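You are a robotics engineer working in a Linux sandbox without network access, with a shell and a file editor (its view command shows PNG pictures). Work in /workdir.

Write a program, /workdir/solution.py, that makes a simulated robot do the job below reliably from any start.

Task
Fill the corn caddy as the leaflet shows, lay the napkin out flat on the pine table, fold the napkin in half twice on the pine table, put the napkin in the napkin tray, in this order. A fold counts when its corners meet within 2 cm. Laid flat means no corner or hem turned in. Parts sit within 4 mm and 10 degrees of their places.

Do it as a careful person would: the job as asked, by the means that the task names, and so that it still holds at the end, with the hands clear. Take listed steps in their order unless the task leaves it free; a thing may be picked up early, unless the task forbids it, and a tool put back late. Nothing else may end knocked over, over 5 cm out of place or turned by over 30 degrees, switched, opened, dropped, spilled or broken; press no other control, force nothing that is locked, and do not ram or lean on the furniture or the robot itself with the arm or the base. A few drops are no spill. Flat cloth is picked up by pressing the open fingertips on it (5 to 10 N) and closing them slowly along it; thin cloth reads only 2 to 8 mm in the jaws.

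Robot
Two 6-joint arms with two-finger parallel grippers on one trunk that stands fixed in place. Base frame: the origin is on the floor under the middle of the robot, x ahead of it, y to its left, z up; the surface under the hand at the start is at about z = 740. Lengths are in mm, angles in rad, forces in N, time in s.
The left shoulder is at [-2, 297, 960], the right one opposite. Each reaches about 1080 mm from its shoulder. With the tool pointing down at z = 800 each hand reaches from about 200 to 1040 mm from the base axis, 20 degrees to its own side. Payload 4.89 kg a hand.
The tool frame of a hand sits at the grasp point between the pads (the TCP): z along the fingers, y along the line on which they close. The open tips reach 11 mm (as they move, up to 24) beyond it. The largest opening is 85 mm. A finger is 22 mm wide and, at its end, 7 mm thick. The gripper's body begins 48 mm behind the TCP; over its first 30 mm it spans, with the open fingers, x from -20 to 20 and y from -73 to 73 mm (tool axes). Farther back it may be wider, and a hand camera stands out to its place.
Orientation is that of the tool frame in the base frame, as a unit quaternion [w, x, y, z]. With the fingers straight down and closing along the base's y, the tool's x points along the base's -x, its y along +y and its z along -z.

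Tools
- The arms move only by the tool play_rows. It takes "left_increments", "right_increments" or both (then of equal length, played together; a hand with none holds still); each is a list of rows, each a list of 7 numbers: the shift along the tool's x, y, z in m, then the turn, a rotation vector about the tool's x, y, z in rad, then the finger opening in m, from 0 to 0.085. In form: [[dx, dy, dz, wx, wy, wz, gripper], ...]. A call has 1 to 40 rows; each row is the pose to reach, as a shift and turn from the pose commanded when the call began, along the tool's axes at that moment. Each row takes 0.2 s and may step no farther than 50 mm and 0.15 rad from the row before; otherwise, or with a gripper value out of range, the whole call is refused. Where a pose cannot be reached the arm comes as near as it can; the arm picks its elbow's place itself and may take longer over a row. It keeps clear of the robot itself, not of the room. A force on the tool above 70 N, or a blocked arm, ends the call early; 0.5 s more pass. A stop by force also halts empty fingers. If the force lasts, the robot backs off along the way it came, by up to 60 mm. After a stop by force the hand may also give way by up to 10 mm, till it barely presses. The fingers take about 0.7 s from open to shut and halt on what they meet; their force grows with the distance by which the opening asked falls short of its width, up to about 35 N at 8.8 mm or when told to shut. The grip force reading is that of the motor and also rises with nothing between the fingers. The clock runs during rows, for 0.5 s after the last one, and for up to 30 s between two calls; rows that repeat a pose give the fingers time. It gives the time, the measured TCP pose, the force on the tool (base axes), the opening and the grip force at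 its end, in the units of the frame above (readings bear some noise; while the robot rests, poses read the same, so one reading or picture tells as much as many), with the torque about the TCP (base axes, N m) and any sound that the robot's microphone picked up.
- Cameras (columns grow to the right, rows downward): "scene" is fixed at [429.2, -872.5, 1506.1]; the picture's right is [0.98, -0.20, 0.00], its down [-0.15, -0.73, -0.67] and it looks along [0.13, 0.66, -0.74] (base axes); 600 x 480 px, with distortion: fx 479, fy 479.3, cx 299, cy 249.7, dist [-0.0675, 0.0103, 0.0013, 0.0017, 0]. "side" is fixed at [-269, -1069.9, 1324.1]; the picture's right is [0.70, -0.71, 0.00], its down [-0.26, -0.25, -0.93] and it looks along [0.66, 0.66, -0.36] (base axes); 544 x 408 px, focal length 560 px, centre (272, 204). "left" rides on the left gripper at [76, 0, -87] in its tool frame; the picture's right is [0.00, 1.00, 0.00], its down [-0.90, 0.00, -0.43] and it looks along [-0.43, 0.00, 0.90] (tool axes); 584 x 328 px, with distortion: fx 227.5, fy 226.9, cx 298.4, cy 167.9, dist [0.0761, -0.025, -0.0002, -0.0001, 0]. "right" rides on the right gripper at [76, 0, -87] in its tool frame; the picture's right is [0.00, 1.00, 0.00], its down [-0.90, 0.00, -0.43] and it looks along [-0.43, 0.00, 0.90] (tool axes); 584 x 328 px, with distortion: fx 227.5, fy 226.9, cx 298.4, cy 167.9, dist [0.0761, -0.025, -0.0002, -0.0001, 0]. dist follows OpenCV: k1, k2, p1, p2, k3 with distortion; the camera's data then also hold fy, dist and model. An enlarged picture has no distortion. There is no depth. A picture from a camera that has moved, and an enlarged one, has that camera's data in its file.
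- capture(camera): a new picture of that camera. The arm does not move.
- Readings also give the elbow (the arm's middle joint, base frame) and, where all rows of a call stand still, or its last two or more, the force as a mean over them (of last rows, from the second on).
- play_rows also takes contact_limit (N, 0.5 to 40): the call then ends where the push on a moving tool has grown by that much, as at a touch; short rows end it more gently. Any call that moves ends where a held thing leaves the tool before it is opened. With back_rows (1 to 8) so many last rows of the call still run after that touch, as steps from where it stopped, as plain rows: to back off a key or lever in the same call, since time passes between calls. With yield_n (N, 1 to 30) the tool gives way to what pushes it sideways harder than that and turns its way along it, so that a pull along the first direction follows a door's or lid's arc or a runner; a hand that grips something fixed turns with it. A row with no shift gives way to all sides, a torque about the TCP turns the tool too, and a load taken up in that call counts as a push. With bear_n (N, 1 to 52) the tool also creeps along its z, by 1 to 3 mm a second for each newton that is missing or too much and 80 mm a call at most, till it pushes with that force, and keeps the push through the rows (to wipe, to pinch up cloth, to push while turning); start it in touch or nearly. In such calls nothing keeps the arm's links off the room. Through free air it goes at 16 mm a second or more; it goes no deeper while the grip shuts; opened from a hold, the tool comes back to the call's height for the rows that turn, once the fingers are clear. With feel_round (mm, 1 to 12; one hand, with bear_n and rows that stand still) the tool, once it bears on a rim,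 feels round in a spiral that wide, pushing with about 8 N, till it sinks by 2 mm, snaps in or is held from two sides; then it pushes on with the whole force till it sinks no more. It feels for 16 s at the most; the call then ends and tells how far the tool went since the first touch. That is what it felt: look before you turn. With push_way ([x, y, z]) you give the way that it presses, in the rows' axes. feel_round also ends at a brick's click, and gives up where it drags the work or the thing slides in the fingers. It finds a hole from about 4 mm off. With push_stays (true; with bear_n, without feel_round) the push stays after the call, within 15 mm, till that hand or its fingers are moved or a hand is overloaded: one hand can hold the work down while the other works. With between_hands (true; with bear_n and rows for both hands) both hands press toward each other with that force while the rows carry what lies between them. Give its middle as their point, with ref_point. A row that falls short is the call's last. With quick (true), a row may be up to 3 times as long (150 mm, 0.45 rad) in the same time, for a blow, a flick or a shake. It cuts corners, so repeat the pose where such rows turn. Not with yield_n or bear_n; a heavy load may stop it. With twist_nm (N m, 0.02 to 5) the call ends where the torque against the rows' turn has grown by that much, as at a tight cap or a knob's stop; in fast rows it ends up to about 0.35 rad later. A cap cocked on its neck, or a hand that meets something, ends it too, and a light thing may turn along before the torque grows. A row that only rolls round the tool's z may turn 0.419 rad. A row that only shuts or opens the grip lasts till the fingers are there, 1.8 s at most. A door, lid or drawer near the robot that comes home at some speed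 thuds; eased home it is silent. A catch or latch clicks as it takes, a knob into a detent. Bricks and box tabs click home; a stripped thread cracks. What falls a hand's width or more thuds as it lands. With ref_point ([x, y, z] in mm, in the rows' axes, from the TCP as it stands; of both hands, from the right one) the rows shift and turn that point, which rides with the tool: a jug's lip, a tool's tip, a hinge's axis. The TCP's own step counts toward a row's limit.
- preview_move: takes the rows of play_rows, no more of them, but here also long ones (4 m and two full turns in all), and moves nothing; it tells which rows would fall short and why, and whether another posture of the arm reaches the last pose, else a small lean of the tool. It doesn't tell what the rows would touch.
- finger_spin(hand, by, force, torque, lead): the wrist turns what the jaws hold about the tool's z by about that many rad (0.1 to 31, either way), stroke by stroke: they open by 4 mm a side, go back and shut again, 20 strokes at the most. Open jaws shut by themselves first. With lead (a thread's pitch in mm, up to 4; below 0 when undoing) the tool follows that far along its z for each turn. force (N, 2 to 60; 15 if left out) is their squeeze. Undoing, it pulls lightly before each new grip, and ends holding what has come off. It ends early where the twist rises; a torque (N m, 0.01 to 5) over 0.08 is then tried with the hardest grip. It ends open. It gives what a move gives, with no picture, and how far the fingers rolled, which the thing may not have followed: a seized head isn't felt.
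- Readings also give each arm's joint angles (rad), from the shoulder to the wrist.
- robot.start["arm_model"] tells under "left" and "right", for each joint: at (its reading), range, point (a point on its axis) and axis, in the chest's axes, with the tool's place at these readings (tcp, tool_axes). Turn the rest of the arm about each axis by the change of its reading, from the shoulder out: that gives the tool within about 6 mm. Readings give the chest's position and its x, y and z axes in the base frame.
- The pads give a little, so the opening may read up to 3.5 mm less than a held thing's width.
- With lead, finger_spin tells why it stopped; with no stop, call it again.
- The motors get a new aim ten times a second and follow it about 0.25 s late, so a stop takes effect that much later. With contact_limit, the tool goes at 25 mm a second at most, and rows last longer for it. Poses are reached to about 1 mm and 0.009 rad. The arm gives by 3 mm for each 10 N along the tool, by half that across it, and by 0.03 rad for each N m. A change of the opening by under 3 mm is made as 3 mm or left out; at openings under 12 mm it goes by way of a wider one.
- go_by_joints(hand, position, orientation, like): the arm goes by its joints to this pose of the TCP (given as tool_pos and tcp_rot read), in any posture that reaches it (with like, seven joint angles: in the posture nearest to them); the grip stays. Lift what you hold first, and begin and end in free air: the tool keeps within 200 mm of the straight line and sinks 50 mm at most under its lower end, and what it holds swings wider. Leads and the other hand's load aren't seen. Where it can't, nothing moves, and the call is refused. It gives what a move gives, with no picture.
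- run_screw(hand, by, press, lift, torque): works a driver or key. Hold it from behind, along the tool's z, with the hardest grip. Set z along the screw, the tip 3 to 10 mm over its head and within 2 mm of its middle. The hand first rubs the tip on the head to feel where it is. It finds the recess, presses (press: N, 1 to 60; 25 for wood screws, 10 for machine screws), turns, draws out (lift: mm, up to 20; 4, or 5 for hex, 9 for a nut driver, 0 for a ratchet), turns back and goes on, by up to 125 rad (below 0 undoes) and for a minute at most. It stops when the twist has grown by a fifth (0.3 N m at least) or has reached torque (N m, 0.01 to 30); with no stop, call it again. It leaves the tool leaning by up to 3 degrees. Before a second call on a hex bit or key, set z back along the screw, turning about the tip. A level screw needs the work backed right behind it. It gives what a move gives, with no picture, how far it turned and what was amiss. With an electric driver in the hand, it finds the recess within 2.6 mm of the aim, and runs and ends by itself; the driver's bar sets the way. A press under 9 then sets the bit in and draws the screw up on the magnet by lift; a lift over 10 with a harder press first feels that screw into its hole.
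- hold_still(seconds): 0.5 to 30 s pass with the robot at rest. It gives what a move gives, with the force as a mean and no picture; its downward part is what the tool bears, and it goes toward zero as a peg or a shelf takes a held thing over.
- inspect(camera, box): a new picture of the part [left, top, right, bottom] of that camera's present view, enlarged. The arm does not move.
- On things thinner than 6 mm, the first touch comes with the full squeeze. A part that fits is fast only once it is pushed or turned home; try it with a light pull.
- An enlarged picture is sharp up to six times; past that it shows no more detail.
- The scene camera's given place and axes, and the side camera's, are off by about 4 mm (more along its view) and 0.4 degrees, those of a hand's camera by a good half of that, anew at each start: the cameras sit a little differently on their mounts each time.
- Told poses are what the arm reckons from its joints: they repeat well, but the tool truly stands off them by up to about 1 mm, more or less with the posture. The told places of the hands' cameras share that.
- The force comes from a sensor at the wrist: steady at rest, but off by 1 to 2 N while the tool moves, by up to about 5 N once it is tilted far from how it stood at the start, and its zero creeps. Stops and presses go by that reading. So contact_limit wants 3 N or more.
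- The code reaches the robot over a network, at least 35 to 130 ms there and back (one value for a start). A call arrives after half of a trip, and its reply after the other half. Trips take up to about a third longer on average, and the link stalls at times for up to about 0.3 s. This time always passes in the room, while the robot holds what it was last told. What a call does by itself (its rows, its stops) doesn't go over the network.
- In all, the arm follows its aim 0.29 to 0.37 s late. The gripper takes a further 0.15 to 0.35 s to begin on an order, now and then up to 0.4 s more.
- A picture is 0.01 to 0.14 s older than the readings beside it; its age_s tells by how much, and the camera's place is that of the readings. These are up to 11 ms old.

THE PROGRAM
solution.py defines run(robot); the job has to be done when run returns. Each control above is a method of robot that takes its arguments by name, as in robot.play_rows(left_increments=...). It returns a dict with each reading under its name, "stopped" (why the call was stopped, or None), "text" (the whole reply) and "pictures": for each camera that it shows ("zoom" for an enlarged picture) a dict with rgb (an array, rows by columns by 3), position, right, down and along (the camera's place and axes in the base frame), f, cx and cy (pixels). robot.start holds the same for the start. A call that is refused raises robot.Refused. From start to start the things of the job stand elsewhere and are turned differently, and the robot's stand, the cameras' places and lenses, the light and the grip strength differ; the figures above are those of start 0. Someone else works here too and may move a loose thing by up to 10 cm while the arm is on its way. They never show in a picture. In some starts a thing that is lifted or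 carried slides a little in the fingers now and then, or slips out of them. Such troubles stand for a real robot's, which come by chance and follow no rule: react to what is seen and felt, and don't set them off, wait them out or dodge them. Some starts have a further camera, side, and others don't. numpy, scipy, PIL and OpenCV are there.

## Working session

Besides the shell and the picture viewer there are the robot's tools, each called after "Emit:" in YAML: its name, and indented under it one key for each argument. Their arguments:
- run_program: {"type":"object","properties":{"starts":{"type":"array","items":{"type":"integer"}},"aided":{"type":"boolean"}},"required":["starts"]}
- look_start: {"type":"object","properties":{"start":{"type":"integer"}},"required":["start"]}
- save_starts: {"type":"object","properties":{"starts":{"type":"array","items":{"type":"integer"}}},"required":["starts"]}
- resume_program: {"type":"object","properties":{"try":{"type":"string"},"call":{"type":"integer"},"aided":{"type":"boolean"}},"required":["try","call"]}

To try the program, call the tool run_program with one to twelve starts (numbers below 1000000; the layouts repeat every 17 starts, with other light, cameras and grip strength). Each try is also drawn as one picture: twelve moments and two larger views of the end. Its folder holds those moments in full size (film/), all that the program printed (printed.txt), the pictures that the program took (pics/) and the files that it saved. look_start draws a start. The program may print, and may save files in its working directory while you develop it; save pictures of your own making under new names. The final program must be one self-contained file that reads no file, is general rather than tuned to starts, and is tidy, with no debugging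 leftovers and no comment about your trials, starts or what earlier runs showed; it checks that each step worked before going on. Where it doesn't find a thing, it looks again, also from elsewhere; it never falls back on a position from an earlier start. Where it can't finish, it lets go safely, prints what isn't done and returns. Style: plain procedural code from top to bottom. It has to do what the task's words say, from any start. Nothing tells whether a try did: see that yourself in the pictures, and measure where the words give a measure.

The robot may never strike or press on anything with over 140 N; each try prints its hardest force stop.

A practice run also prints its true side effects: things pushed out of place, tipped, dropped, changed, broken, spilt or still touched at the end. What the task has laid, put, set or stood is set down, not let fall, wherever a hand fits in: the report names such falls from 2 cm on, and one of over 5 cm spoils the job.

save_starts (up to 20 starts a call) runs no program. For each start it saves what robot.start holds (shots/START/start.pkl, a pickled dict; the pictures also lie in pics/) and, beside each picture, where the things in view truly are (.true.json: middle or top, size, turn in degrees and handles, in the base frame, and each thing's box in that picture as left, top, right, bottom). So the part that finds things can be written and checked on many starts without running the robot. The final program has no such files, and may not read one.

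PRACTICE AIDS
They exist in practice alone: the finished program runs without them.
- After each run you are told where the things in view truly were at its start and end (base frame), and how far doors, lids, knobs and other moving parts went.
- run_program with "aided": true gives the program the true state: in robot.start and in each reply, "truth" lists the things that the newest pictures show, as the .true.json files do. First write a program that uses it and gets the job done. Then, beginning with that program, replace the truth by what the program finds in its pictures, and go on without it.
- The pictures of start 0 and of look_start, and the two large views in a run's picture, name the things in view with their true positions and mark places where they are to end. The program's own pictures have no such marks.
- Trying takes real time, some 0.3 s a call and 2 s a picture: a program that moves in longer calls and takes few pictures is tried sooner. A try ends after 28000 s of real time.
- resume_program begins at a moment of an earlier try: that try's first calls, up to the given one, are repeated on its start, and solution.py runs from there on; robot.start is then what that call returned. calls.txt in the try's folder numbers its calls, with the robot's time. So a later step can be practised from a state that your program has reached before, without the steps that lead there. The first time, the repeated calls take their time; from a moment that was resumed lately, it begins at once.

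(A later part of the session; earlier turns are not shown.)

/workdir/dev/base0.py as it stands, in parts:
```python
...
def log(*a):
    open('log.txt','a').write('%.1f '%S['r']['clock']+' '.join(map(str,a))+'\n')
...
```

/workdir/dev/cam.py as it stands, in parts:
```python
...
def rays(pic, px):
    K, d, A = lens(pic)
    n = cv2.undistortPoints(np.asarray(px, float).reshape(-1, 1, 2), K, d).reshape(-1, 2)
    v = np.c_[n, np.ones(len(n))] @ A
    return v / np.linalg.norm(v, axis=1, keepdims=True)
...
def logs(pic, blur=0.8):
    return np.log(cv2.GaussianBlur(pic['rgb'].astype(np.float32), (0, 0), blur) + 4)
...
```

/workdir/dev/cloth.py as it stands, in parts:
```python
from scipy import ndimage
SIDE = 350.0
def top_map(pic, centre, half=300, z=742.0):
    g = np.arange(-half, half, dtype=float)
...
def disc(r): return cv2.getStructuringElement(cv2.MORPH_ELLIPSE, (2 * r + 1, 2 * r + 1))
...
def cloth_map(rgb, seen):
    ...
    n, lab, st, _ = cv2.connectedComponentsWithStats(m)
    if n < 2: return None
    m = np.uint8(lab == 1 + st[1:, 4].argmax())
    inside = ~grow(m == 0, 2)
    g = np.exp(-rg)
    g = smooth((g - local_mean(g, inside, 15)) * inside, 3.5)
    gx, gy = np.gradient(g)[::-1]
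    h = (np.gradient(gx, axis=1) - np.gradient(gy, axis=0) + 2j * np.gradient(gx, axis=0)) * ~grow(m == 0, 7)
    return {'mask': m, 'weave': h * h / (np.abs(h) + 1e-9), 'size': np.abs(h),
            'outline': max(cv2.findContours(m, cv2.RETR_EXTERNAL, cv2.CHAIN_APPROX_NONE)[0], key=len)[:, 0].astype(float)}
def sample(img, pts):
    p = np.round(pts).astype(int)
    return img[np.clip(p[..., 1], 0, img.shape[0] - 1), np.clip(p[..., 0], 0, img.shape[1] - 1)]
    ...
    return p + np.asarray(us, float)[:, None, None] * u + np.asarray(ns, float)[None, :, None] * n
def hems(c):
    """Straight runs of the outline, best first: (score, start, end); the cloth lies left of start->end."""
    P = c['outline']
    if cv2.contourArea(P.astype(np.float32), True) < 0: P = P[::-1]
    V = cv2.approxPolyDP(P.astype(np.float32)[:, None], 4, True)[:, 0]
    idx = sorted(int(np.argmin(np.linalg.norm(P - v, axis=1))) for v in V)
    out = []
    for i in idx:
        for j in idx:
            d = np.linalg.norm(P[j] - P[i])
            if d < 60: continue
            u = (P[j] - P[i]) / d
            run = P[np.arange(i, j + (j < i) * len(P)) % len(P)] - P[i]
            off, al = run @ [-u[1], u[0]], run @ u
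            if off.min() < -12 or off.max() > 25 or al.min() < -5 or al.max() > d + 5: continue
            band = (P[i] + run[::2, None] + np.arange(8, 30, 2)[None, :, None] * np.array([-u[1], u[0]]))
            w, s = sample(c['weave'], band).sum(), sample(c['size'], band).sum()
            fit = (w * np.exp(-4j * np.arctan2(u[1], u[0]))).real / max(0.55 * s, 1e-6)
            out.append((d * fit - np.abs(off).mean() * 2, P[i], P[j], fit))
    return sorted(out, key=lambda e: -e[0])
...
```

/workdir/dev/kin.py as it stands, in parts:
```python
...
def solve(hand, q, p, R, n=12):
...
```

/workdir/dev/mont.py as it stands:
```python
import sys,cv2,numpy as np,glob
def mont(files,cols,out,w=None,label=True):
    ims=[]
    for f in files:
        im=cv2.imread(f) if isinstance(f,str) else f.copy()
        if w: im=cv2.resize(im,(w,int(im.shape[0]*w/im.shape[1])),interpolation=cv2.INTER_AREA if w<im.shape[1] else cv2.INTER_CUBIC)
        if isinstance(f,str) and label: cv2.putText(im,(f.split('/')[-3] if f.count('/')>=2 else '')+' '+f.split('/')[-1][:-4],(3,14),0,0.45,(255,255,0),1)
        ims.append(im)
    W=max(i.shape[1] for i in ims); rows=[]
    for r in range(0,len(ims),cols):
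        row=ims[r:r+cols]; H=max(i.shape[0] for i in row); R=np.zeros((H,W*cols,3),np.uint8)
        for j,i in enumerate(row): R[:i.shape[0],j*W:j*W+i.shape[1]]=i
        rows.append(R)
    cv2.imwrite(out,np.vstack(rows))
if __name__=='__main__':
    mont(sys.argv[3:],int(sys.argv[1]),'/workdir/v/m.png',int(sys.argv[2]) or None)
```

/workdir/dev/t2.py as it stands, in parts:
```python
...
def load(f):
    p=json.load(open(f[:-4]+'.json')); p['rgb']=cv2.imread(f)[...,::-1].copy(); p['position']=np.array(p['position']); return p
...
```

```bash
cd /workdir; cat > dev/logs.sh <<'E'
#!/bin/bash
# usage: logs.sh RUN  -> compact one-line-per-pass log
for d in $(ls -d runs/$1_start* | sort -t t -k3 -n); do echo "== ${d##*_}: $(sed -E 's/^[0-9.]+ //; s/\[\[[^]]*\](, \[[^]]*\])*\] ?//g; s/stopped play_rows stopped in row [0-9]+ /!/; s/the held thing left the tool.*/slip/; s/the force on the tool changed.*/F/; s/ hand\)://; s/VIEW [0-9]+ /\n  /' $d/log.txt | tr '\n' ' ' | sed 's/   /\n  /g')"; done
E
bash dev/logs.sh 009
```

```text
== start0: V (30, 10, 3.3) 0
   pass0 0.22 area 0.23 tips 10 (1.41, 7) !(left slip pinch tips [22.8, 23.2] LOST [0.0, 0.0]
   pass1 0.24 area 0.24 tips 10 (1.33, 12) pinch tips [0.0, 2.0] retry [4.3, 2.0] !(left F stretch [2.0, 2.0]
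   pass2 0.57 area 0.58 hem 254 281 0.93 pinch hem [2.0, 8.0]
   pass3 0.92 area 0.94 pinch f1 [2.0, 1.5] hang [2.0, 1.5]
   fold1 0.49 area 0.50 GAPS f1 [348, 342, 1, 8, 347, 343] pinch f2 [0.0, 2.0] retry [2.8, 2.0] hang [2.8, 2.0]
   fold2 0.25 area 0.25 GAPS f2 [12, 21, 22, 5, 24, 14] pinch tray [2.8, 1.5] !(right slip LOST [2.8, 0.4] real 1362.2311463356018 
== start2: V (44, 7, 4) 0
   pass0 0.22 area 0.22 tips 8 (1.49, 10) pinch tips [2.4, 6.0] !(left F stretch [2.4, 2.4]
   pass1 0.3 area 0.32 tips 7 (1.46, 2) pinch tips [2.0, 2.8] !(left F stretch [2.0, 2.8]
   pass2 0.62 area 0.64 hem 146 335 0.89 pinch tips [2.4, 10.4] !(right F stretch [2.4, 10.4]
   pass3 0.69 area 0.71 real 949.7384979724884 
== start3: V (56, 7, 5) 0
   pass0 0.22 area 0.22 tips 9 (1.34, 9) pinch tips [4.9, 6.8] !(right F stretch [2.3, 5.2]
   pass1 0.47 area 0.48 hem 299 321 0.96 pinch hem [2.0, 5.6]
   pass2 0.86 area 0.87 hem 279 329 0.87 pinch tips [2.0, 11.2] !(right F stretch [2.0, 11.2]
   pass3 0.86 area 0.88 hem 346 344 1.02 pinch clean [2.0, 10.1]
   pass4 0.89 area 0.91 real 924.2334027290344 
== start6: V (30, 10, 3.3) 1
   pass0 0.22 area 0.22 tips 8 (1.2, 16) pinch tips [0.0, 2.0] retry [2.0, 2.0] !(left F stretch [2.0, 1.5]
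   pass1 0.69 area 0.70 tips 8 (1.27, 0) !(left slip pinch tips [4.1, 4.8] LOST [0.0, 2.0]
   pass2 0.68 area 0.69 hem 156 194 0.86 pinch tips [1.5, 0.0] retry [1.5, 2.0] !(right F stretch [1.5, 2.0]
   pass3 0.7 area 0.72 hem 305 346 0.99 pinch clean [2.0, 2.0]
   pass4 0.93 area 0.96 pinch f1 [1.5, 2.0] hang [0.8, 2.0]
   fold1 0.5 area 0.49 GAPS f1 [27, 6, 345, 346, 342, 348] no hands [ 538.5
  
    -111.92675431] [545.
  
  
   40.57324569]
   fold2 0.5 area 0.49 GAPS f2 [27, 6, 345, 346, 342, 348] real 941.1261353492737 
== start7: V (44, 7, 4) 1
   pass0 0.23 area 0.24 tips 10 (1.41, 12) pinch tips [7.2, 6.0] !(left F stretch [6.8, 2.8]
   pass1 0.48 area 0.51 hem 327 325 1.03 pinch clean [2.0, 0.0] retry [2.0, 0.0] retry [2.0, 2.0]
   pass2 0.84 area 0.87 hem 283 320 0.92 pinch hem [2.0, 2.0]
   pass3 0.94 area 0.96 pinch f1 [2.0, 2.0] hang [2.0, 2.0]
   fold1 0.49 area 0.49 GAPS f1 [350, 334, 30, 14, 344, 339] no hands [ 585.5
  
    -135.58427425] [579.
  
  
   11.91572575]
   fold2 0.49 area 0.49 GAPS f2 [350, 334, 30, 14, 344, 339] real 1020.466038942337 
== start8: V (56, 7, 5) 1
   pass0 0.23 area 0.23 tips 9 (1.27, 17) pinch tips [5.1, 5.4] !(left F stretch [3.1, 2.4]
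   pass1 0.52 area 0.53 tips 5 (1.4, 3) pinch tips [2.4, 4.8] !(right F stretch [2.4, 2.7]
   pass2 0.76 area 0.77 hem 223 272 0.95 pinch hem [3.1, 1.7]
   pass3 0.8 area 0.82 hem 243 308 0.91 pinch hem [9.5, 4.4]
   pass4 0.85 area 0.87 real 1112.5163102149963 
== start10: V (30, 10, 3.3) 0
   pass0 0.22 area 0.22 tips 7 (1.29, 10) pinch tips [2.8, 2.8] !(left the force on the tool passed its limit at 70 N (the readings LOST [2.5, 2.8]
   pass1 0.29 area 0.30 tips 8 (1.18, 21) pinch tips [1.9, 3.1] !(right F stretch [1.9, 3.1]
   pass2 0.54 area 0.55 hem 212 268 0.83 pinch tips [5.3, 1.6] !(left the arm was blocked; the commanded pose is now the measured  LOST [1.6, 1.6]
   pass3 0.31 area 0.31 tips 7 (1.31, 0) pinch tips [1.9, 1.2] stretch [1.9, 0.9] !(right slip LOST [1.9, 0.0]
   pass4 0.53 area 0.54 real 1012.8870897293091 
== start11: V (44, 7, 4) 0
   pass0 0.24 area 0.24 tips 7 (1.46, 4) pinch tips [4.3, 2.8] !(right the arm was blocked; the commanded pose is now the measured LOST [4.0, 2.8]
   pass1 0.26 area 0.26 tips 10 (1.37, 24) pinch tips [2.8, 4.0] !(left F stretch [2.8, 3.7]
   pass2 0.43 area 0.42 hem 180 311 0.69 pinch tips [8.4, 1.9] !(left the arm was blocked (hand on something outside); the command LOST [3.1, 1.9]
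   pass3 0.28 area 0.28 real 928.0177700519562 
== start12: V (56, 7, 5) 0
   pass0 0.22 area 0.23 tips 9 (1.22, 34) pinch tips [4.0, 3.2] !(left F stretch [3.6, 2.5]
   pass1 0.46 area 0.47 hem 169 298 0.68 pinch tips [5.0, 2.2] !(right F stretch [2.5, 2.2]
   pass2 0.57 area 0.60 hem 265 290 0.94 pinch hem [3.6, 2.2]
   pass3 0.83 area 0.86 hem 294 341 0.98 pinch clean [10.4, 3.2]
   pass4 0.75 area 0.78 real 1021.9890975952148 
== start13: V (30, 10, 3.3) 1
   pass0 0.22 area 0.22 tips 6 (1.19, 15) pinch tips [1.8, 0.7] !(left F stretch [1.8, 0.7]
   pass1 0.54 area 0.54 hem 215 271 0.92 pinch hem [0.3, 2.1] retry [1.8, 2.1]
   pass2 0.9 area 0.91 hem 276 321 0.88 pinch tips [0.0, 0.0] retry [2.1, 2.1] !(right the arm was blocked; the commanded pose is now the measured LOST [2.1, 2.1]
   pass3 0.29 area 0.29 real 936.0798287391663 
== start14: V (44, 7, 4) 1
   pass0 0.23 area 0.23 tips 7 (1.2, 26) pinch tips [3.2, 1.3] !(left F stretch [2.9, 0.7]
   pass1 0.44 area 0.45 hem 176 232 0.81 pinch tips [2.0, 7.9] !(right the arm was blocked (hand on something outside); the comman LOST [2.0, 2.0]
   pass2 0.32 area 0.34 hem 156 258 0.73 pinch tips [9.5, 2.0] !(left F stretch [1.6, 2.0]
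   pass3 0.73 area 0.74 hem 279 293 0.99 pinch hem [2.0, 2.0] !(right the arm was blocked; the commanded pose is now the measured LOST [2.0, 2.0]
   pass4 0.26 area 0.27 real 1013.468761920929 
== start16: V (56, 7, 5) 1
   pass0 0.22 area 0.23 tips 8 (1.16, 39) pinch tips [4.0, 5.2] !(left F stretch [4.0, 2.4]
   pass1 0.5 area 0.50 hem 207 263 0.82 pinch tips [5.2, 2.0] !(left F stretch [2.0, 2.0]
   pass2 0.83 area 0.85 hem 281 335 0.88 pinch tips [8.8, 2.0] !(left F stretch [2.4, 2.0]
   pass3 0.86 area 0.87 hem 310 342 0.92 pinch clean [2.0, 2.0]
   pass4 0.84 area 0.85 hem 297 344 0.89 pinch tips [10.0, 4.8] !(left F stretch [2.4, 2.0]
   pass5 0.86 area 0.87 real 1078.5769529342651 
```

```bash
cd /workdir; cat > dev/maps.py <<'E'
import numpy as np,cv2,sys,glob
sys.path.insert(0,'/workdir/dev')
from mont import mont
run=sys.argv[1]; cols=int(sys.argv[2]); W=int(sys.argv[3]); first=int(sys.argv[4]); ims=[]
for s in sys.argv[5:]:
    fs=sorted(glob.glob(f'runs/{run}_start{s}/map*.npz'))[first:][:cols]
    for f in fs:
        d=np.load(f); im=np.ascontiguousarray(d['rgb'][50:550,50:550,::-1])
        im=np.uint8(np.clip(im*(200/np.percentile(im,95)),0,255))
        cv2.putText(im,f'{s}:{f[-6:-4]} {float(d["open"]):.2f}',(5,490),0,1,(255,255,255),2); ims.append(im)
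    ims+=[np.zeros((500,500,3),np.uint8)]*(cols-len(fs))
mont(ims,cols,'v/m.png',W)
E
python3 dev/maps.py 009 5 330 1 0 6 7 3 16; grep -h -B2 -A1 "blocked\|70 N" runs/009_start1[0134]/log.txt | cut -c1-170 | grep -v "^[0-9.]* \(tips\|hem\)"
```

```text
10.5 pinch tips [[629, 18, 766], [524, -81, 766]] [2.8, 2.8]
14.6 stopped play_rows stopped in row 7 (left hand): the force on the tool passed its limit at 70 N (the readings
14.6 LOST [[669, -33, 1172], [658, -178, 1171]] [2.5, 2.8]
--
58.6 pinch tips [[588, 30, 766], [407, -126, 765]] [5.3, 1.6]
63.9 stopped play_rows stopped in row 8 (left hand): the arm was blocked; the commanded pose is now the measured 
63.9 LOST [[653, 10, 1186], [662, -221, 1188]] [1.6, 1.6]
--
15.2 pinch tips [[480, 140, 768], [382, 36, 769]] [4.3, 2.8]
18.5 stopped play_rows stopped in row 7 (right hand): the arm was blocked; the commanded pose is now the measured
18.5 LOST [[615, 76, 1189], [612, -75, 1188]] [4.0, 2.8]
--
66.7 pinch tips [[666, 107, 767], [451, 2, 766]] [8.4, 1.9]
70.0 stopped play_rows stopped in row 8 (left hand): the arm was blocked (hand on something outside); the command
70.0 LOST [[620, 107, 1162], [606, -116, 1178]] [3.1, 1.9]
--
85.5 pinch tips [[394, 125, 765], [388, -167, 765]] [0.0, 0.0]
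96.1 retry [[400, 122, 765], [394, -164, 766]] [2.1, 2.1]
99.9 stopped play_rows stopped in row 8 (right hand): the arm was blocked; the commanded pose is now the measured
99.9 LOST [[664, 66, 1187], [663, -212, 1186]] [2.1, 2.1]
--
42.3 pinch tips [[482, 50, 765], [645, -73, 766]] [2.0, 7.9]
45.7 stopped play_rows stopped in row 7 (right hand): the arm was blocked (hand on something outside); the comman
45.7 LOST [[650, 124, 1171], [668, -68, 1166]] [2.0, 2.0]
--
95.6 pinch hem [[372, 96, 765], [495, -137, 766]] [2.0, 2.0]
99.3 stopped play_rows stopped in row 8 (right hand): the arm was blocked; the commanded pose is now the measured
99.3 LOST [[664, 150, 1190], [664, -106, 1188]] [2.0, 2.0]
```

View /workdir/v/m.png

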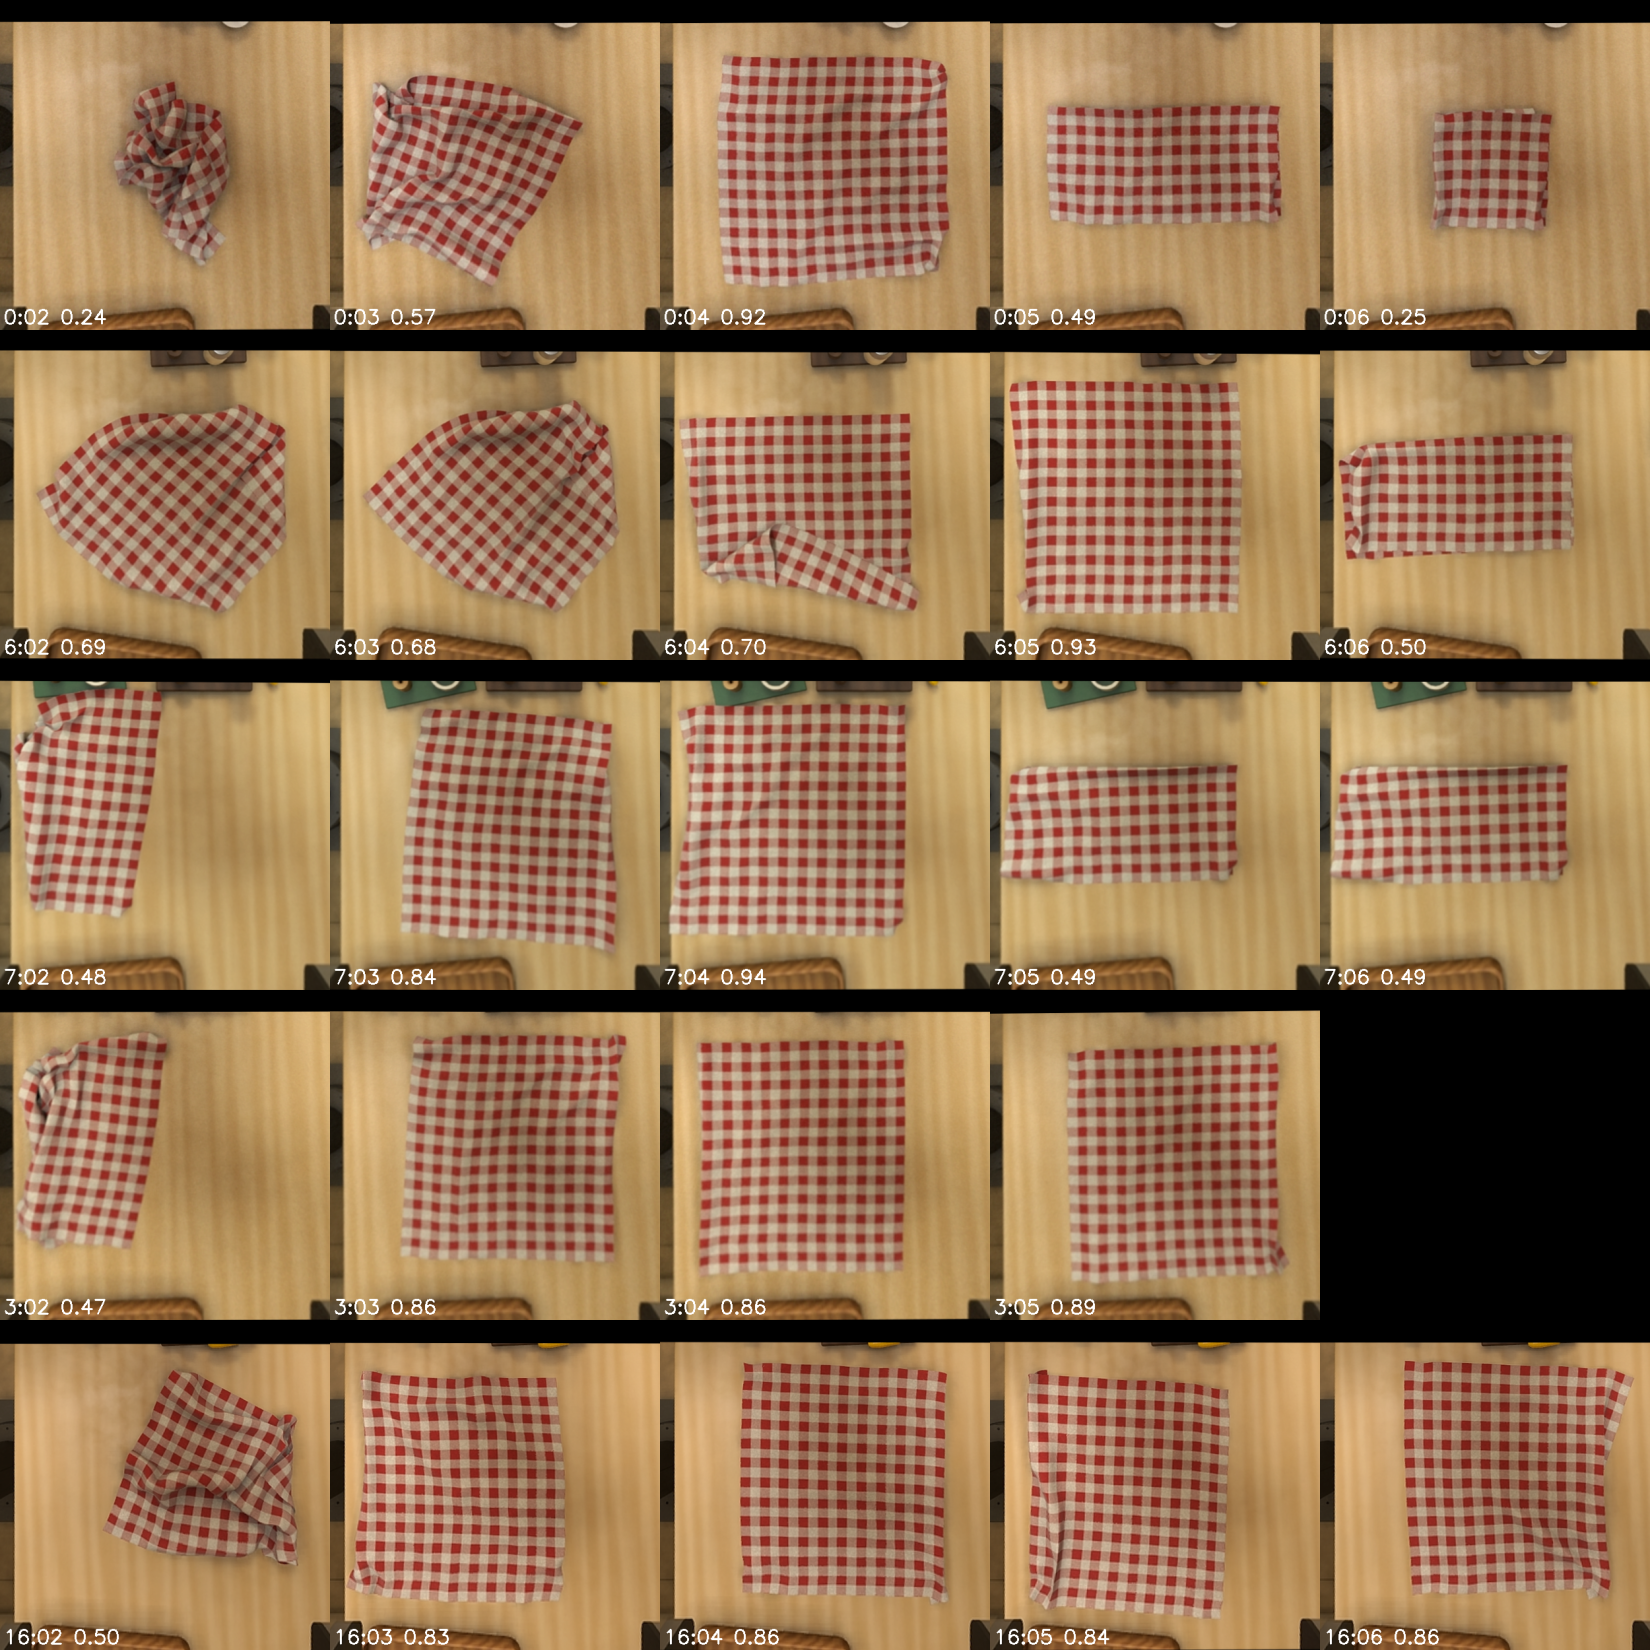

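```bash
cd /workdir; python3 - <<'E'
import numpy as np,cv2,sys
sys.path.insert(0,'dev')
from mont import mont
ims=[]
def crop(run,s,k,x,y,r=70):
    d=np.load(f'runs/{run}_start{s}/map{k:02d}.npz'); im=d['rgb'][...,::-1]; X=int(50+x*500/330);Y=int(50+y*500/330)
    c=np.ascontiguousarray(im[max(Y-r,0):Y+r,max(X-r,0):X+r]); return np.uint8(np.clip(c*(220/np.percentile(c,97)),0,255))
ims=[crop('009',7,3,270,240),crop('009',7,4,230,230),crop('009',0,4,265,250),crop('009',3,5,270,240),crop('009',6,6,45,140),crop('009',0,6,150,165,100)]
mont(ims,3,'v/a.png',420)
E
python3 dev/mont.py 2 700 runs/009_start11/film/*0[23]* ; ls runs/009_start11/film shots/11/pics
```

```text
runs/009_start11/film:
00_0s.png
01_6s.png
02_15s.png
03_21s.png
04_30s.png
05_39s.png
06_51s.png
07_57s.png
08_67s.png
09_75s.png
10_80s.png
11_80s.png

shots/11/pics:
000_left.json
000_left.png
000_left.true.json
000_right.json
000_right.png
000_right.true.json
000_scene.json
000_scene.png
000_scene.true.json
000_side.json
000_side.png
000_side.true.json
```

View /workdir/v/a.png

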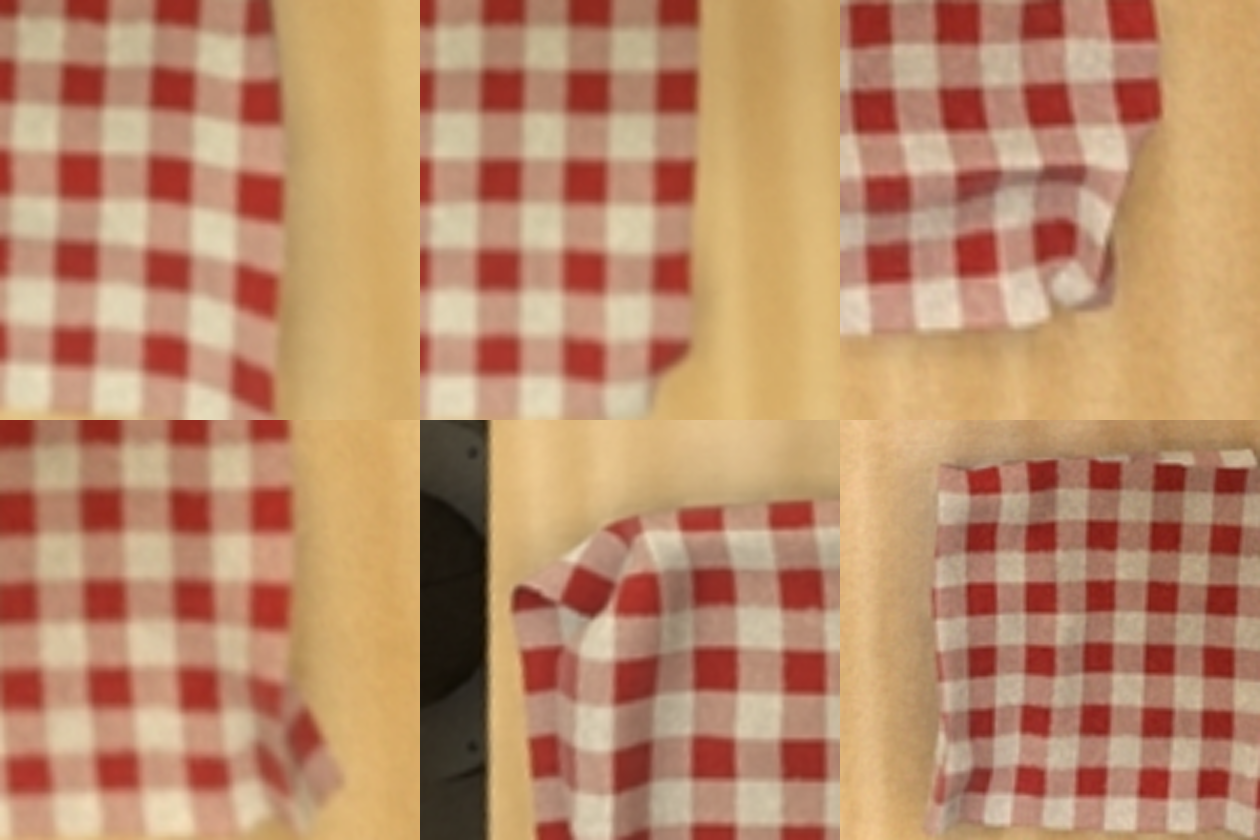

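```bash
cd /workdir; python3 dev/mont.py 3 600 shots/11/pics/000_scene.png shots/11/pics/000_side.png runs/009_start11/film/03_21s.png shots/14/pics/000_scene.png shots/10/pics/000_scene.png shots/13/pics/000_s*e.png
```

```text
(no output)
```

View /workdir/v/m.png

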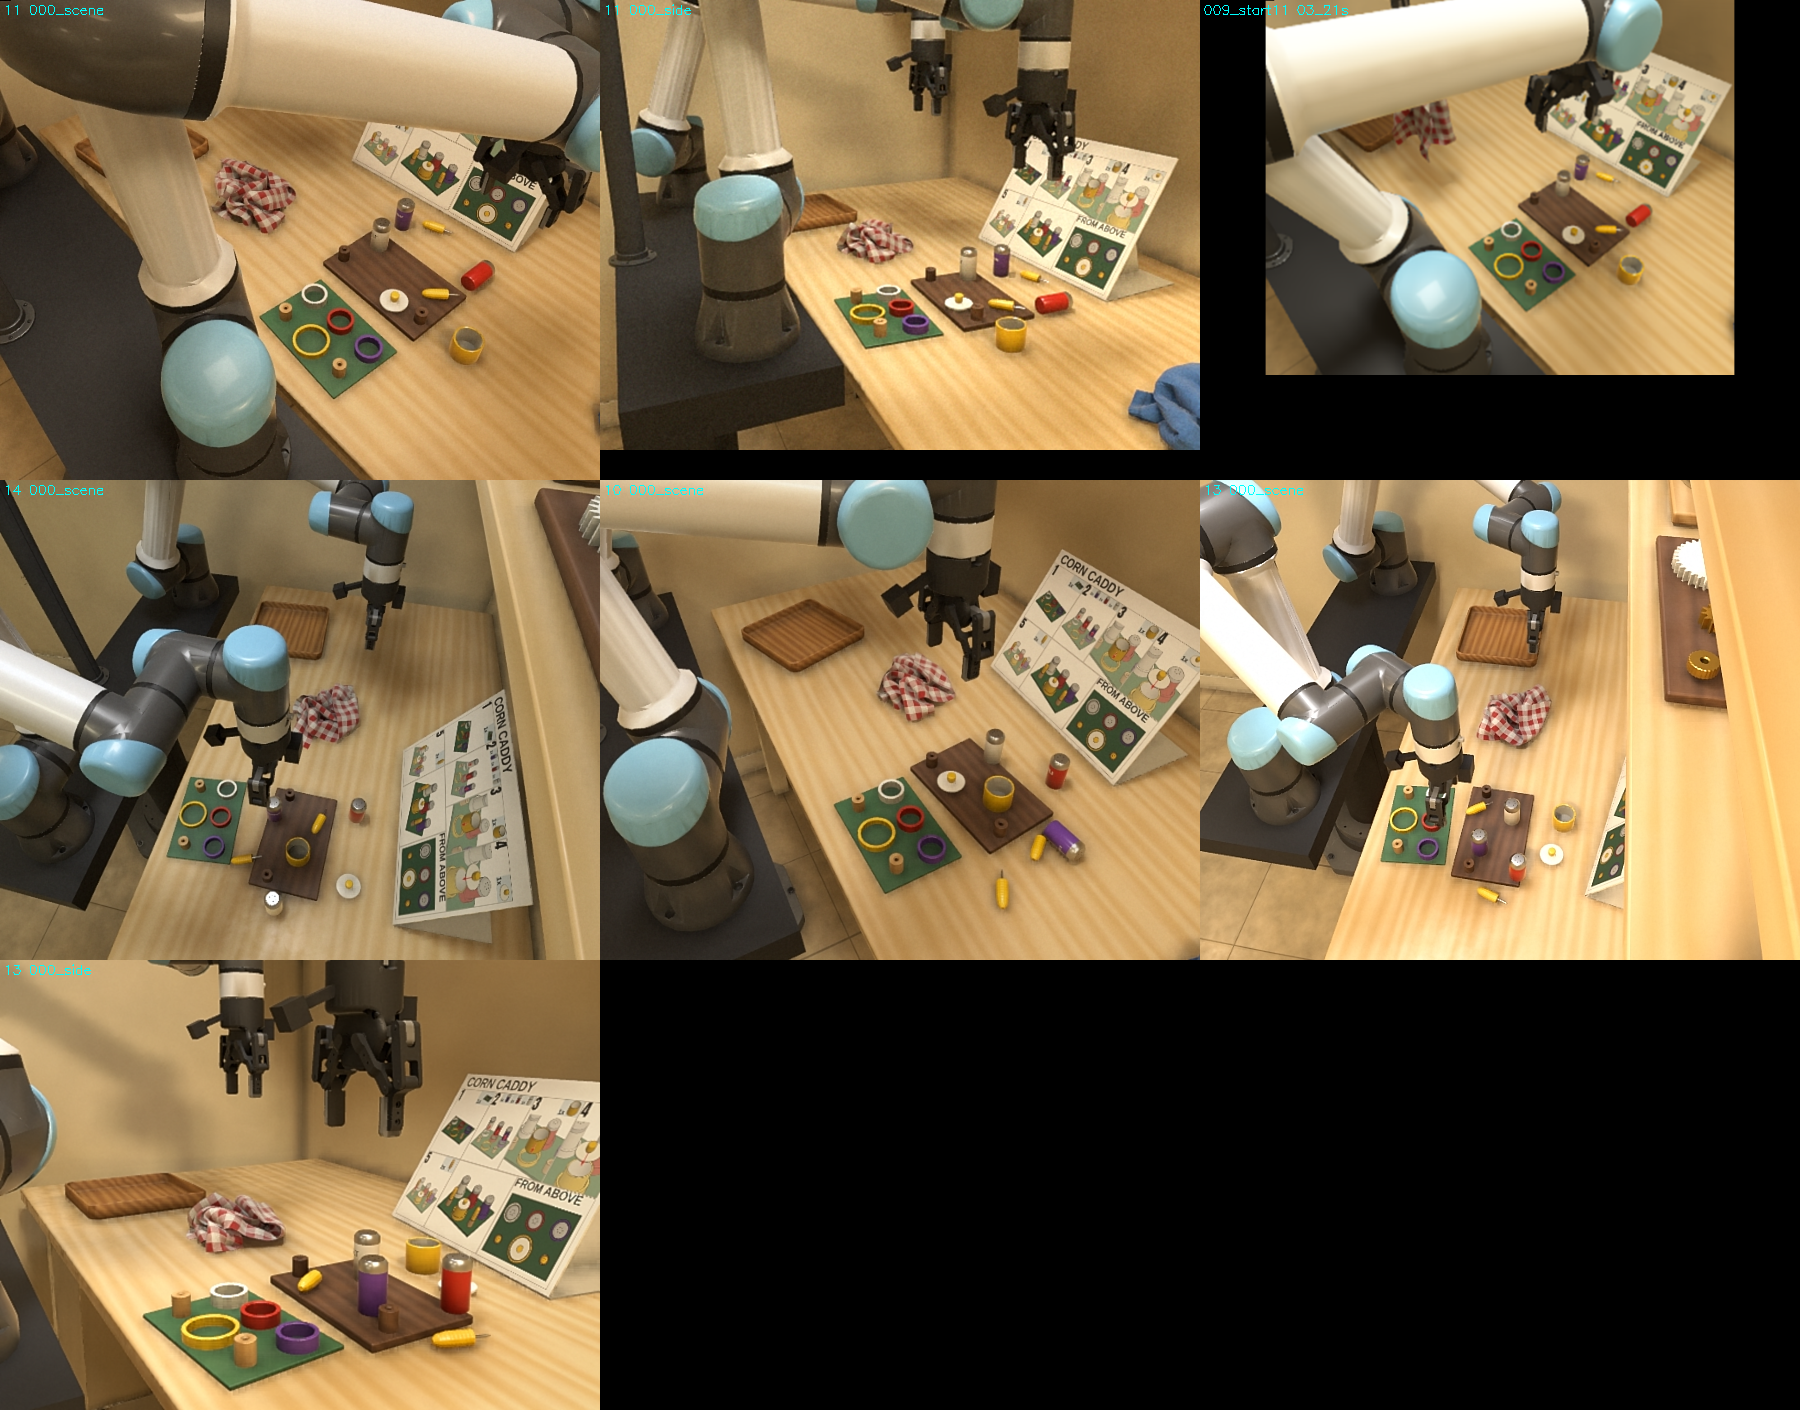

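```bash
cd /workdir; python3 - <<'E'
import numpy as np,cv2,pickle
exec(open('dev/cam.py').read())
def plane(s,pts):
    p=pickle.load(open(f'shots/{s}/start.pkl','rb'))['pictures']['scene']
    v=rays(p,pts); print(s,np.round(p['position']),[round(float(np.degrees(np.arctan2(k[0],-k[2]))),1) for k in v])
    return np.array(p['position'])[[0,2]],v[-1][[0,2]]
a,u=plane(13,[(428,100),(426,300),(424,470)])
b,v=plane(14,[(478,10),(520,240),(566,470)])
t=np.linalg.solve(np.c_[u,-v],b-a); print(a+t[0]*u)
a,u=plane(13,[(505,10),(545,240),(585,470)])
for s in range(37):
    import json
    p=pickle.load(open(f'shots/{s}/start.pkl','rb'))['pictures']['scene']
    d=json.load(open(f'shots/{s}/pics/000_scene.true.json')); d=d if isinstance(d,list) else d['things']
    T=[t for t in d if t['name']=='pine table']
    if p['position'][2]>1550: print(s,np.round(p['position']),T and T[0]['top'],[ (t['name'],t.get('centre',t.get('top'))) for t in d if t.get('centre',t.get('top'))[2]>900])
E
```

```text
13 [  644. -1034.  1817.] [8.8, 9.0, 9.2]
14 [ 626. -659. 1610.] [26.8, 27.5, 29.0]
[ 698.94863527 1479.09327427]
13 [  644. -1034.  1817.] [24.5, 24.0, 24.3]
1 [   52. -1118.  2236.] [798.0, -190.0, 740.0] []
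5 [ 120. -413. 1680.] [798.0, -190.0, 740.0] []
7 [ 477. -668. 1674.] [798.0, -240.0, 740.0] []
9 [  415. -1017.  1883.] [698.0, -240.0, 740.0] []
12 [ 427. -758. 1618.] [748.0, -290.0, 740.0] []
13 [  644. -1034.  1817.] [648.0, -290.0, 740.0] []
14 [ 626. -659. 1610.] [648.0, -190.0, 740.0] []
16 [  567. -1218.  2250.] [698.0, -290.0, 740.0] []
18 [  297. -1071.  1805.] [798.0, -190.0, 740.0] []
20 [  80.  361. 1650.] [748.0, -290.0, 740.0] []
22 [  65. -371. 1666.] [798.0, -190.0, 740.0] []
23 [ 279. -974. 1886.] [748.0, -240.0, 740.0] []
24 [ 581. -873. 1967.] [798.0, -240.0, 740.0] []
26 [  18. -960. 1815.] [698.0, -240.0, 740.0] []
30 [ 692. -724. 1611.] [648.0, -290.0, 740.0] []
31 [  109. -1113.  1567.] [648.0, -190.0, 740.0] []
33 [ 652. -988. 1911.] [698.0, -290.0, 740.0] []
35 [ 292. -987. 1889.] [798.0, -190.0, 740.0] []
36 [  320. -1319.  2150.] [748.0, -290.0, 740.0] []
```

```bash
cd /workdir
python3 - <<'E'
import numpy as np,cv2,sys
sys.path.insert(0,'dev')
from mont import mont
ims=[]
for run,s,k in (('008',0,3),('009',6,5)):
    d=np.load(f'runs/{run}_start{s}/map{k:02d}.npz'); im=d['rgb']; print(d['true'][:,:2]-d['o'])
    L=np.log(im.astype(float)+4); g=L[...,0]-L[...,1]
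    c=(d['true'][:,:2]-d['o']).mean(0).astype(int); p=g[c[1]-130:c[1]+130,c[0]-130:c[0]+130]; p=(p-p.mean())*np.outer(np.hanning(260),np.hanning(260))
    F=np.abs(np.fft.fft2(p,(4096,4096))); f=np.fft.fftfreq(4096)
    for m in ((np.abs(f[None,:])>.02)&(np.abs(f[:,None])<.01),(np.abs(f[:,None])>.02)&(np.abs(f[None,:])<.01)):
        i,j=np.unravel_index((F*m).argmax(),F.shape); print(1/np.hypot(f[i],f[j]))
    c=np.ascontiguousarray(im[c[1]-200:c[1]+200,c[0]-200:c[0]+200,::-1]); ims.append(np.uint8(np.clip(c*(220/np.percentile(c,97)),0,255)))
mont(ims,2,'v/a.png',800)
E
```

```text
[[102.         111.94776972]
 [103.         438.94776972]
 [454.         447.94776972]
 [452.         108.94776972]]
29.460765073869233
28.443758598194467
[[ 79.         127.42675431]
 [ 87.         451.42675431]
 [425.         479.42675431]
 [425.         125.42675431]]
29.25639653001604
29.25639653001604
```

View /workdir/v/a.png

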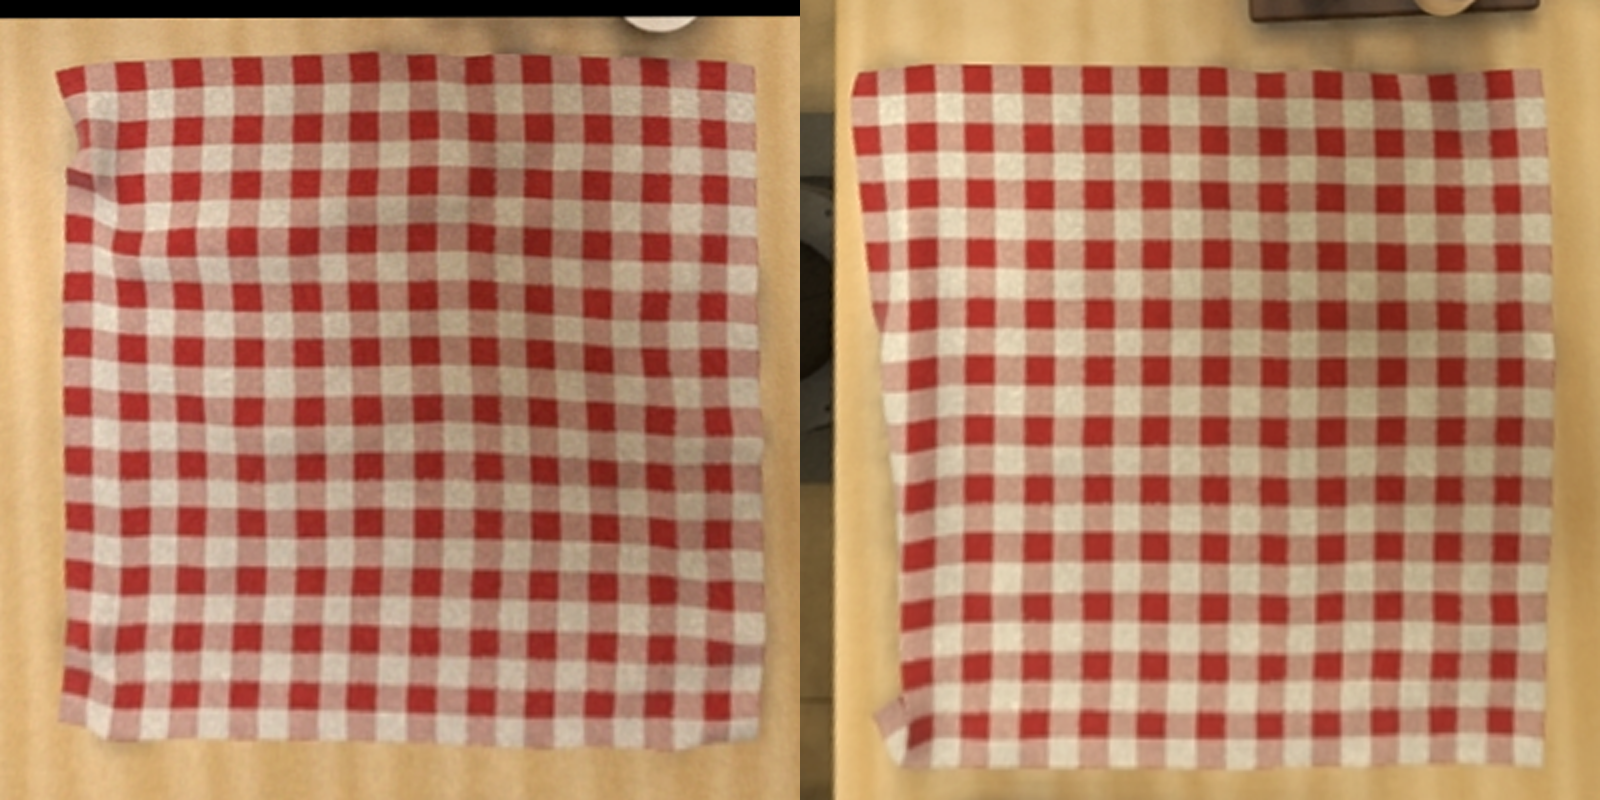

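```bash
cd /workdir; python3 - <<'E'
s=open('dev/cloth.py').read()
s=s[:s.index('def hems(c):')]
s=s.replace("""    return {'mask': m, 'weave'""","""    return {'mask': m, 'red': (M > 0.62 * level) & (m > 0), 'weave'""")
s=s.replace("""            'outline': max(cv2.findContours(m, cv2.RETR_EXTERNAL, cv2.CHAIN_APPROX_NONE)[0], key=len)[:, 0].astype(float)}""","""            'outline': ring_of(m)}""")
s+='''
def ring_of(mask):
    """The outline at even steps of 2 mm, with the inside on its left."""
    P = max(cv2.findContours(mask, cv2.RETR_EXTERNAL, cv2.CHAIN_APPROX_NONE)[0], key=len)[:, 0].astype(float)
    if cv2.contourArea(P.astype(np.float32), True) < 0: P = P[::-1]
    P = ndimage.gaussian_filter1d(np.vstack([P, P[:1]]), 1.0, axis=0, mode='wrap')
    along = np.r_[0, np.cumsum(np.linalg.norm(np.diff(P, axis=0), axis=1))]
    at = np.arange(0, along[-1], 2.0)
    return np.c_[np.interp(at, along, P[:, 0]), np.interp(at, along, P[:, 1])]
def left_of(u): return np.stack([-u[..., 1], u[..., 0]], -1)
def hems(c):
    """Stretches of the outline that run with the weave: (score, first index, last index, share with the weave)."""
    P = c['outline']; n = len(P)
    t = np.roll(P, -6, 0) - np.roll(P, 6, 0)
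    t /= np.linalg.norm(t, axis=1, keepdims=True) + 1e-9
    band = P[:, None] + np.arange(8, 24, 3)[None, :, None] * left_of(t)[:, None]
    w = ndimage.gaussian_filter1d(sample(c['weave'], band).sum(1), 6, mode='wrap')
    skew = np.abs(np.angle(w * np.exp(-4j * np.arctan2(t[:, 1], t[:, 0]), dtype=complex))) / 4
    good = np.clip((np.radians(17) - skew) / np.radians(8), -1, 1)
    V = cv2.approxPolyDP(P.astype(np.float32)[:, None], 3, True)[:, 0]
    ends = sorted({int(np.argmin(np.linalg.norm(P - v, axis=1))) for v in V})
    out = []
    for i in ends:
        for j in ends:
            d = np.linalg.norm(P[j] - P[i]); idx = np.arange(i, j + (j < i) * n + 1) % n
            if d < 120 or 2 * len(idx) > min(1.13 * d, SIDE + 25): continue
            u = (P[j] - P[i]) / d
            if (t[idx[6:-6]] @ u).min() < 0.72: continue
            fit = good[idx[5:-5]].mean()
            out.append((2 * len(idx) * fit, i, j, fit))
    return sorted(out, reverse=True)
def tips(c):
    P = c['outline']
    k = disc(35).astype(np.float32)
    sharp = 1 - sample(cv2.filter2D(c['mask'].astype(np.float32), -1, k / k.sum()), P)
    peak = (sharp == ndimage.maximum_filter1d(sharp, 27, mode='wrap')) & (sharp > 0.55)
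    return P[peak], sharp[peak]
def red_grid(c):
    """The red squares that hang together as one grid: their column and row, and their middles."""
    core = cv2.erode(np.uint8(c['red']), np.ones((3, 3)))
    n, lab, st, cen = cv2.connectedComponentsWithStats(core, connectivity=4)
    cen = cen[1:][(st[1:, 4] > 12) & (st[1:, 4] < 400)]
    if len(cen) < 9: return np.zeros((0, 2), int), cen[:0]
    u = vec(np.degrees(np.angle(c['weave'].sum())) / 4) * 2 * CHECK
    first = int(np.argmin(np.linalg.norm(cen - cen.mean(0), axis=1)))
    found, todo, used = {(0, 0): cen[first]}, [((0, 0), np.array([u, left_of(u)]))], {first}
    for key, steps in todo:
        for axis, sign in ((0, 1), (0, -1), (1, 1), (1, -1)):
            nxt = (key[0] + sign * (axis == 0), key[1] + sign * (axis == 1))
            d = np.linalg.norm(cen - found[key] - sign * steps[axis], axis=1); k = int(d.argmin())
            if nxt in found or k in used or d[k] > 9: continue
            new = steps.copy(); new[axis] = (steps[axis] + sign * (cen[k] - found[key])) / 2
            found[nxt] = cen[k]; used.add(k); todo.append((nxt, new))
    keys = np.array(list(found))
    return keys - keys.min(0), np.array(list(found.values()))
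def on_cloth(at, seen, where):
    """Where the points of the cloth `where` lie, from the squares round them (cloth places `at`, seen at `seen`)."""
    out = []
    for q in np.reshape(where, (-1, 2)):
        d = at - q; r = np.linalg.norm(d, axis=1)
        w = np.exp(-(r - r.min()) / 22)[:, None]
        out.append(np.linalg.lstsq(np.c_[np.ones(len(d)), d] * w, seen * w, rcond=None)[0][0])
    return np.array(out)
def flat_sheet(c):
    """For a napkin that shows all its rows of squares: how much is missing round its edge, and its midlines."""
    keys, seen = red_grid(c)
    if len(keys) < 130 or (keys.max(0) != 11).any(): return None
    depth = cv2.distanceTransform(c['mask'], cv2.DIST_L2, 5)
    outside = cv2.distanceTransform(1 - c['mask'], cv2.DIST_L2, 5)
    shift = [0.5 if np.median(sample(depth, seen[keys[:, k] == 0])) < np.median(sample(depth, seen[keys[:, k] == 11])) else 1.5 for k in (0, 1)]
    at = (2 * keys + shift) * CHECK
    whole = ((at > CHECK) & (at < SIDE - CHECK)).all(1)
    s = np.linspace(0, SIDE, 25)
    edge = np.vstack([np.c_[s, 0 * s], np.c_[0 * s + SIDE, s], np.c_[s[::-1], 0 * s + SIDE], np.c_[0 * s, s[::-1]]])
    rim = on_cloth(at[whole], seen[whole], edge)
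    return {'missing': sample(outside, rim), 'rim': rim, 'squares': len(keys)}
'''
s=s.replace("SIDE = 350.0","SIDE = 350.0\nCHECK = SIDE / 24")
open('dev/cloth.py','w').write(s)
E
cat > dev/t.py <<'E'
import numpy as np,cv2,sys,glob
sys.path.insert(0,'dev')
from mont import mont
for f in ('cam','cloth'): exec(open(f'dev/{f}.py').read())
def unit(v): v=np.asarray(v,float); return v/np.linalg.norm(v)
def vec(a): return np.array([np.cos(np.radians(a)),np.sin(np.radians(a))])
ims=[]
for f in sorted(glob.glob('runs/00[89]_start*/map*.npz')):
    d=np.load(f)
    if d['open']<0.4: continue
    c=cloth_map(d['rgb'],d['seen'])
    if d['open']>0.8:
        k,s=red_grid(c); fs=flat_sheet(c); print(f[5:-4],float(d['open']),len(k),k.max(0),fs and [round(float(m.max())) for m in fs['missing'].reshape(4,-1)])
    else:
        im=np.ascontiguousarray(d['rgb'][...,::-1]); im=np.uint8(np.clip(im*(200/np.percentile(im,95)),0,255)); P=c['outline']
        h=hems(c)
        if h:
            sc,i,j,fit=h[0]; cv2.line(im,tuple(P[i].astype(int)),tuple(P[j].astype(int)),(255,0,0),3); cv2.putText(im,'%d %.2f'%(sc,fit),(60,540),0,1,(255,255,255),2)
        ims.append(im[50:550,50:550])
mont(ims[:35],7,'v/m.png',250)
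E
python3 dev/t.py
```

```text
008_start0/map03 0.95 142 [11 11] [2, 6, 11, 11]
008_start12/map04 0.95 141 [11 11] [5, 11, 15, 15]
008_start14/map04 0.89 131 [11 11] [1, 44, 44, 37]
008_start2/map03 0.92 140 [11 11] [6, 11, 10, 3]
008_start2/map04 0.93 143 [11 11] [4, 8, 6, 4]
008_start2/map05 0.93 143 [11 11] [2, 7, 6, 3]
008_start8/map05 0.81 116 [10 11] None
009_start0/map04 0.92 140 [11 11] [14, 15, 15, 3]
009_start12/map04 0.83 122 [11 11] None
009_start13/map03 0.9 128 [11 11] None
009_start16/map03 0.83 125 [10 11] None
009_start16/map04 0.86 132 [10 11] None
009_start16/map05 0.84 110 [ 9 11] None
009_start16/map06 0.86 133 [11 11] [2, 48, 48, 2]
009_start3/map03 0.86 131 [10 11] None
009_start3/map04 0.86 132 [10 11] None
009_start3/map05 0.89 130 [10 11] None
009_start6/map05 0.93 136 [11 11] [8, 3, 21, 27]
009_start7/map03 0.84 125 [10 11] None
009_start7/map04 0.94 139 [11 11] [9, 16, 16, 23]
009_start8/map05 0.85 131 [10 11] None
```

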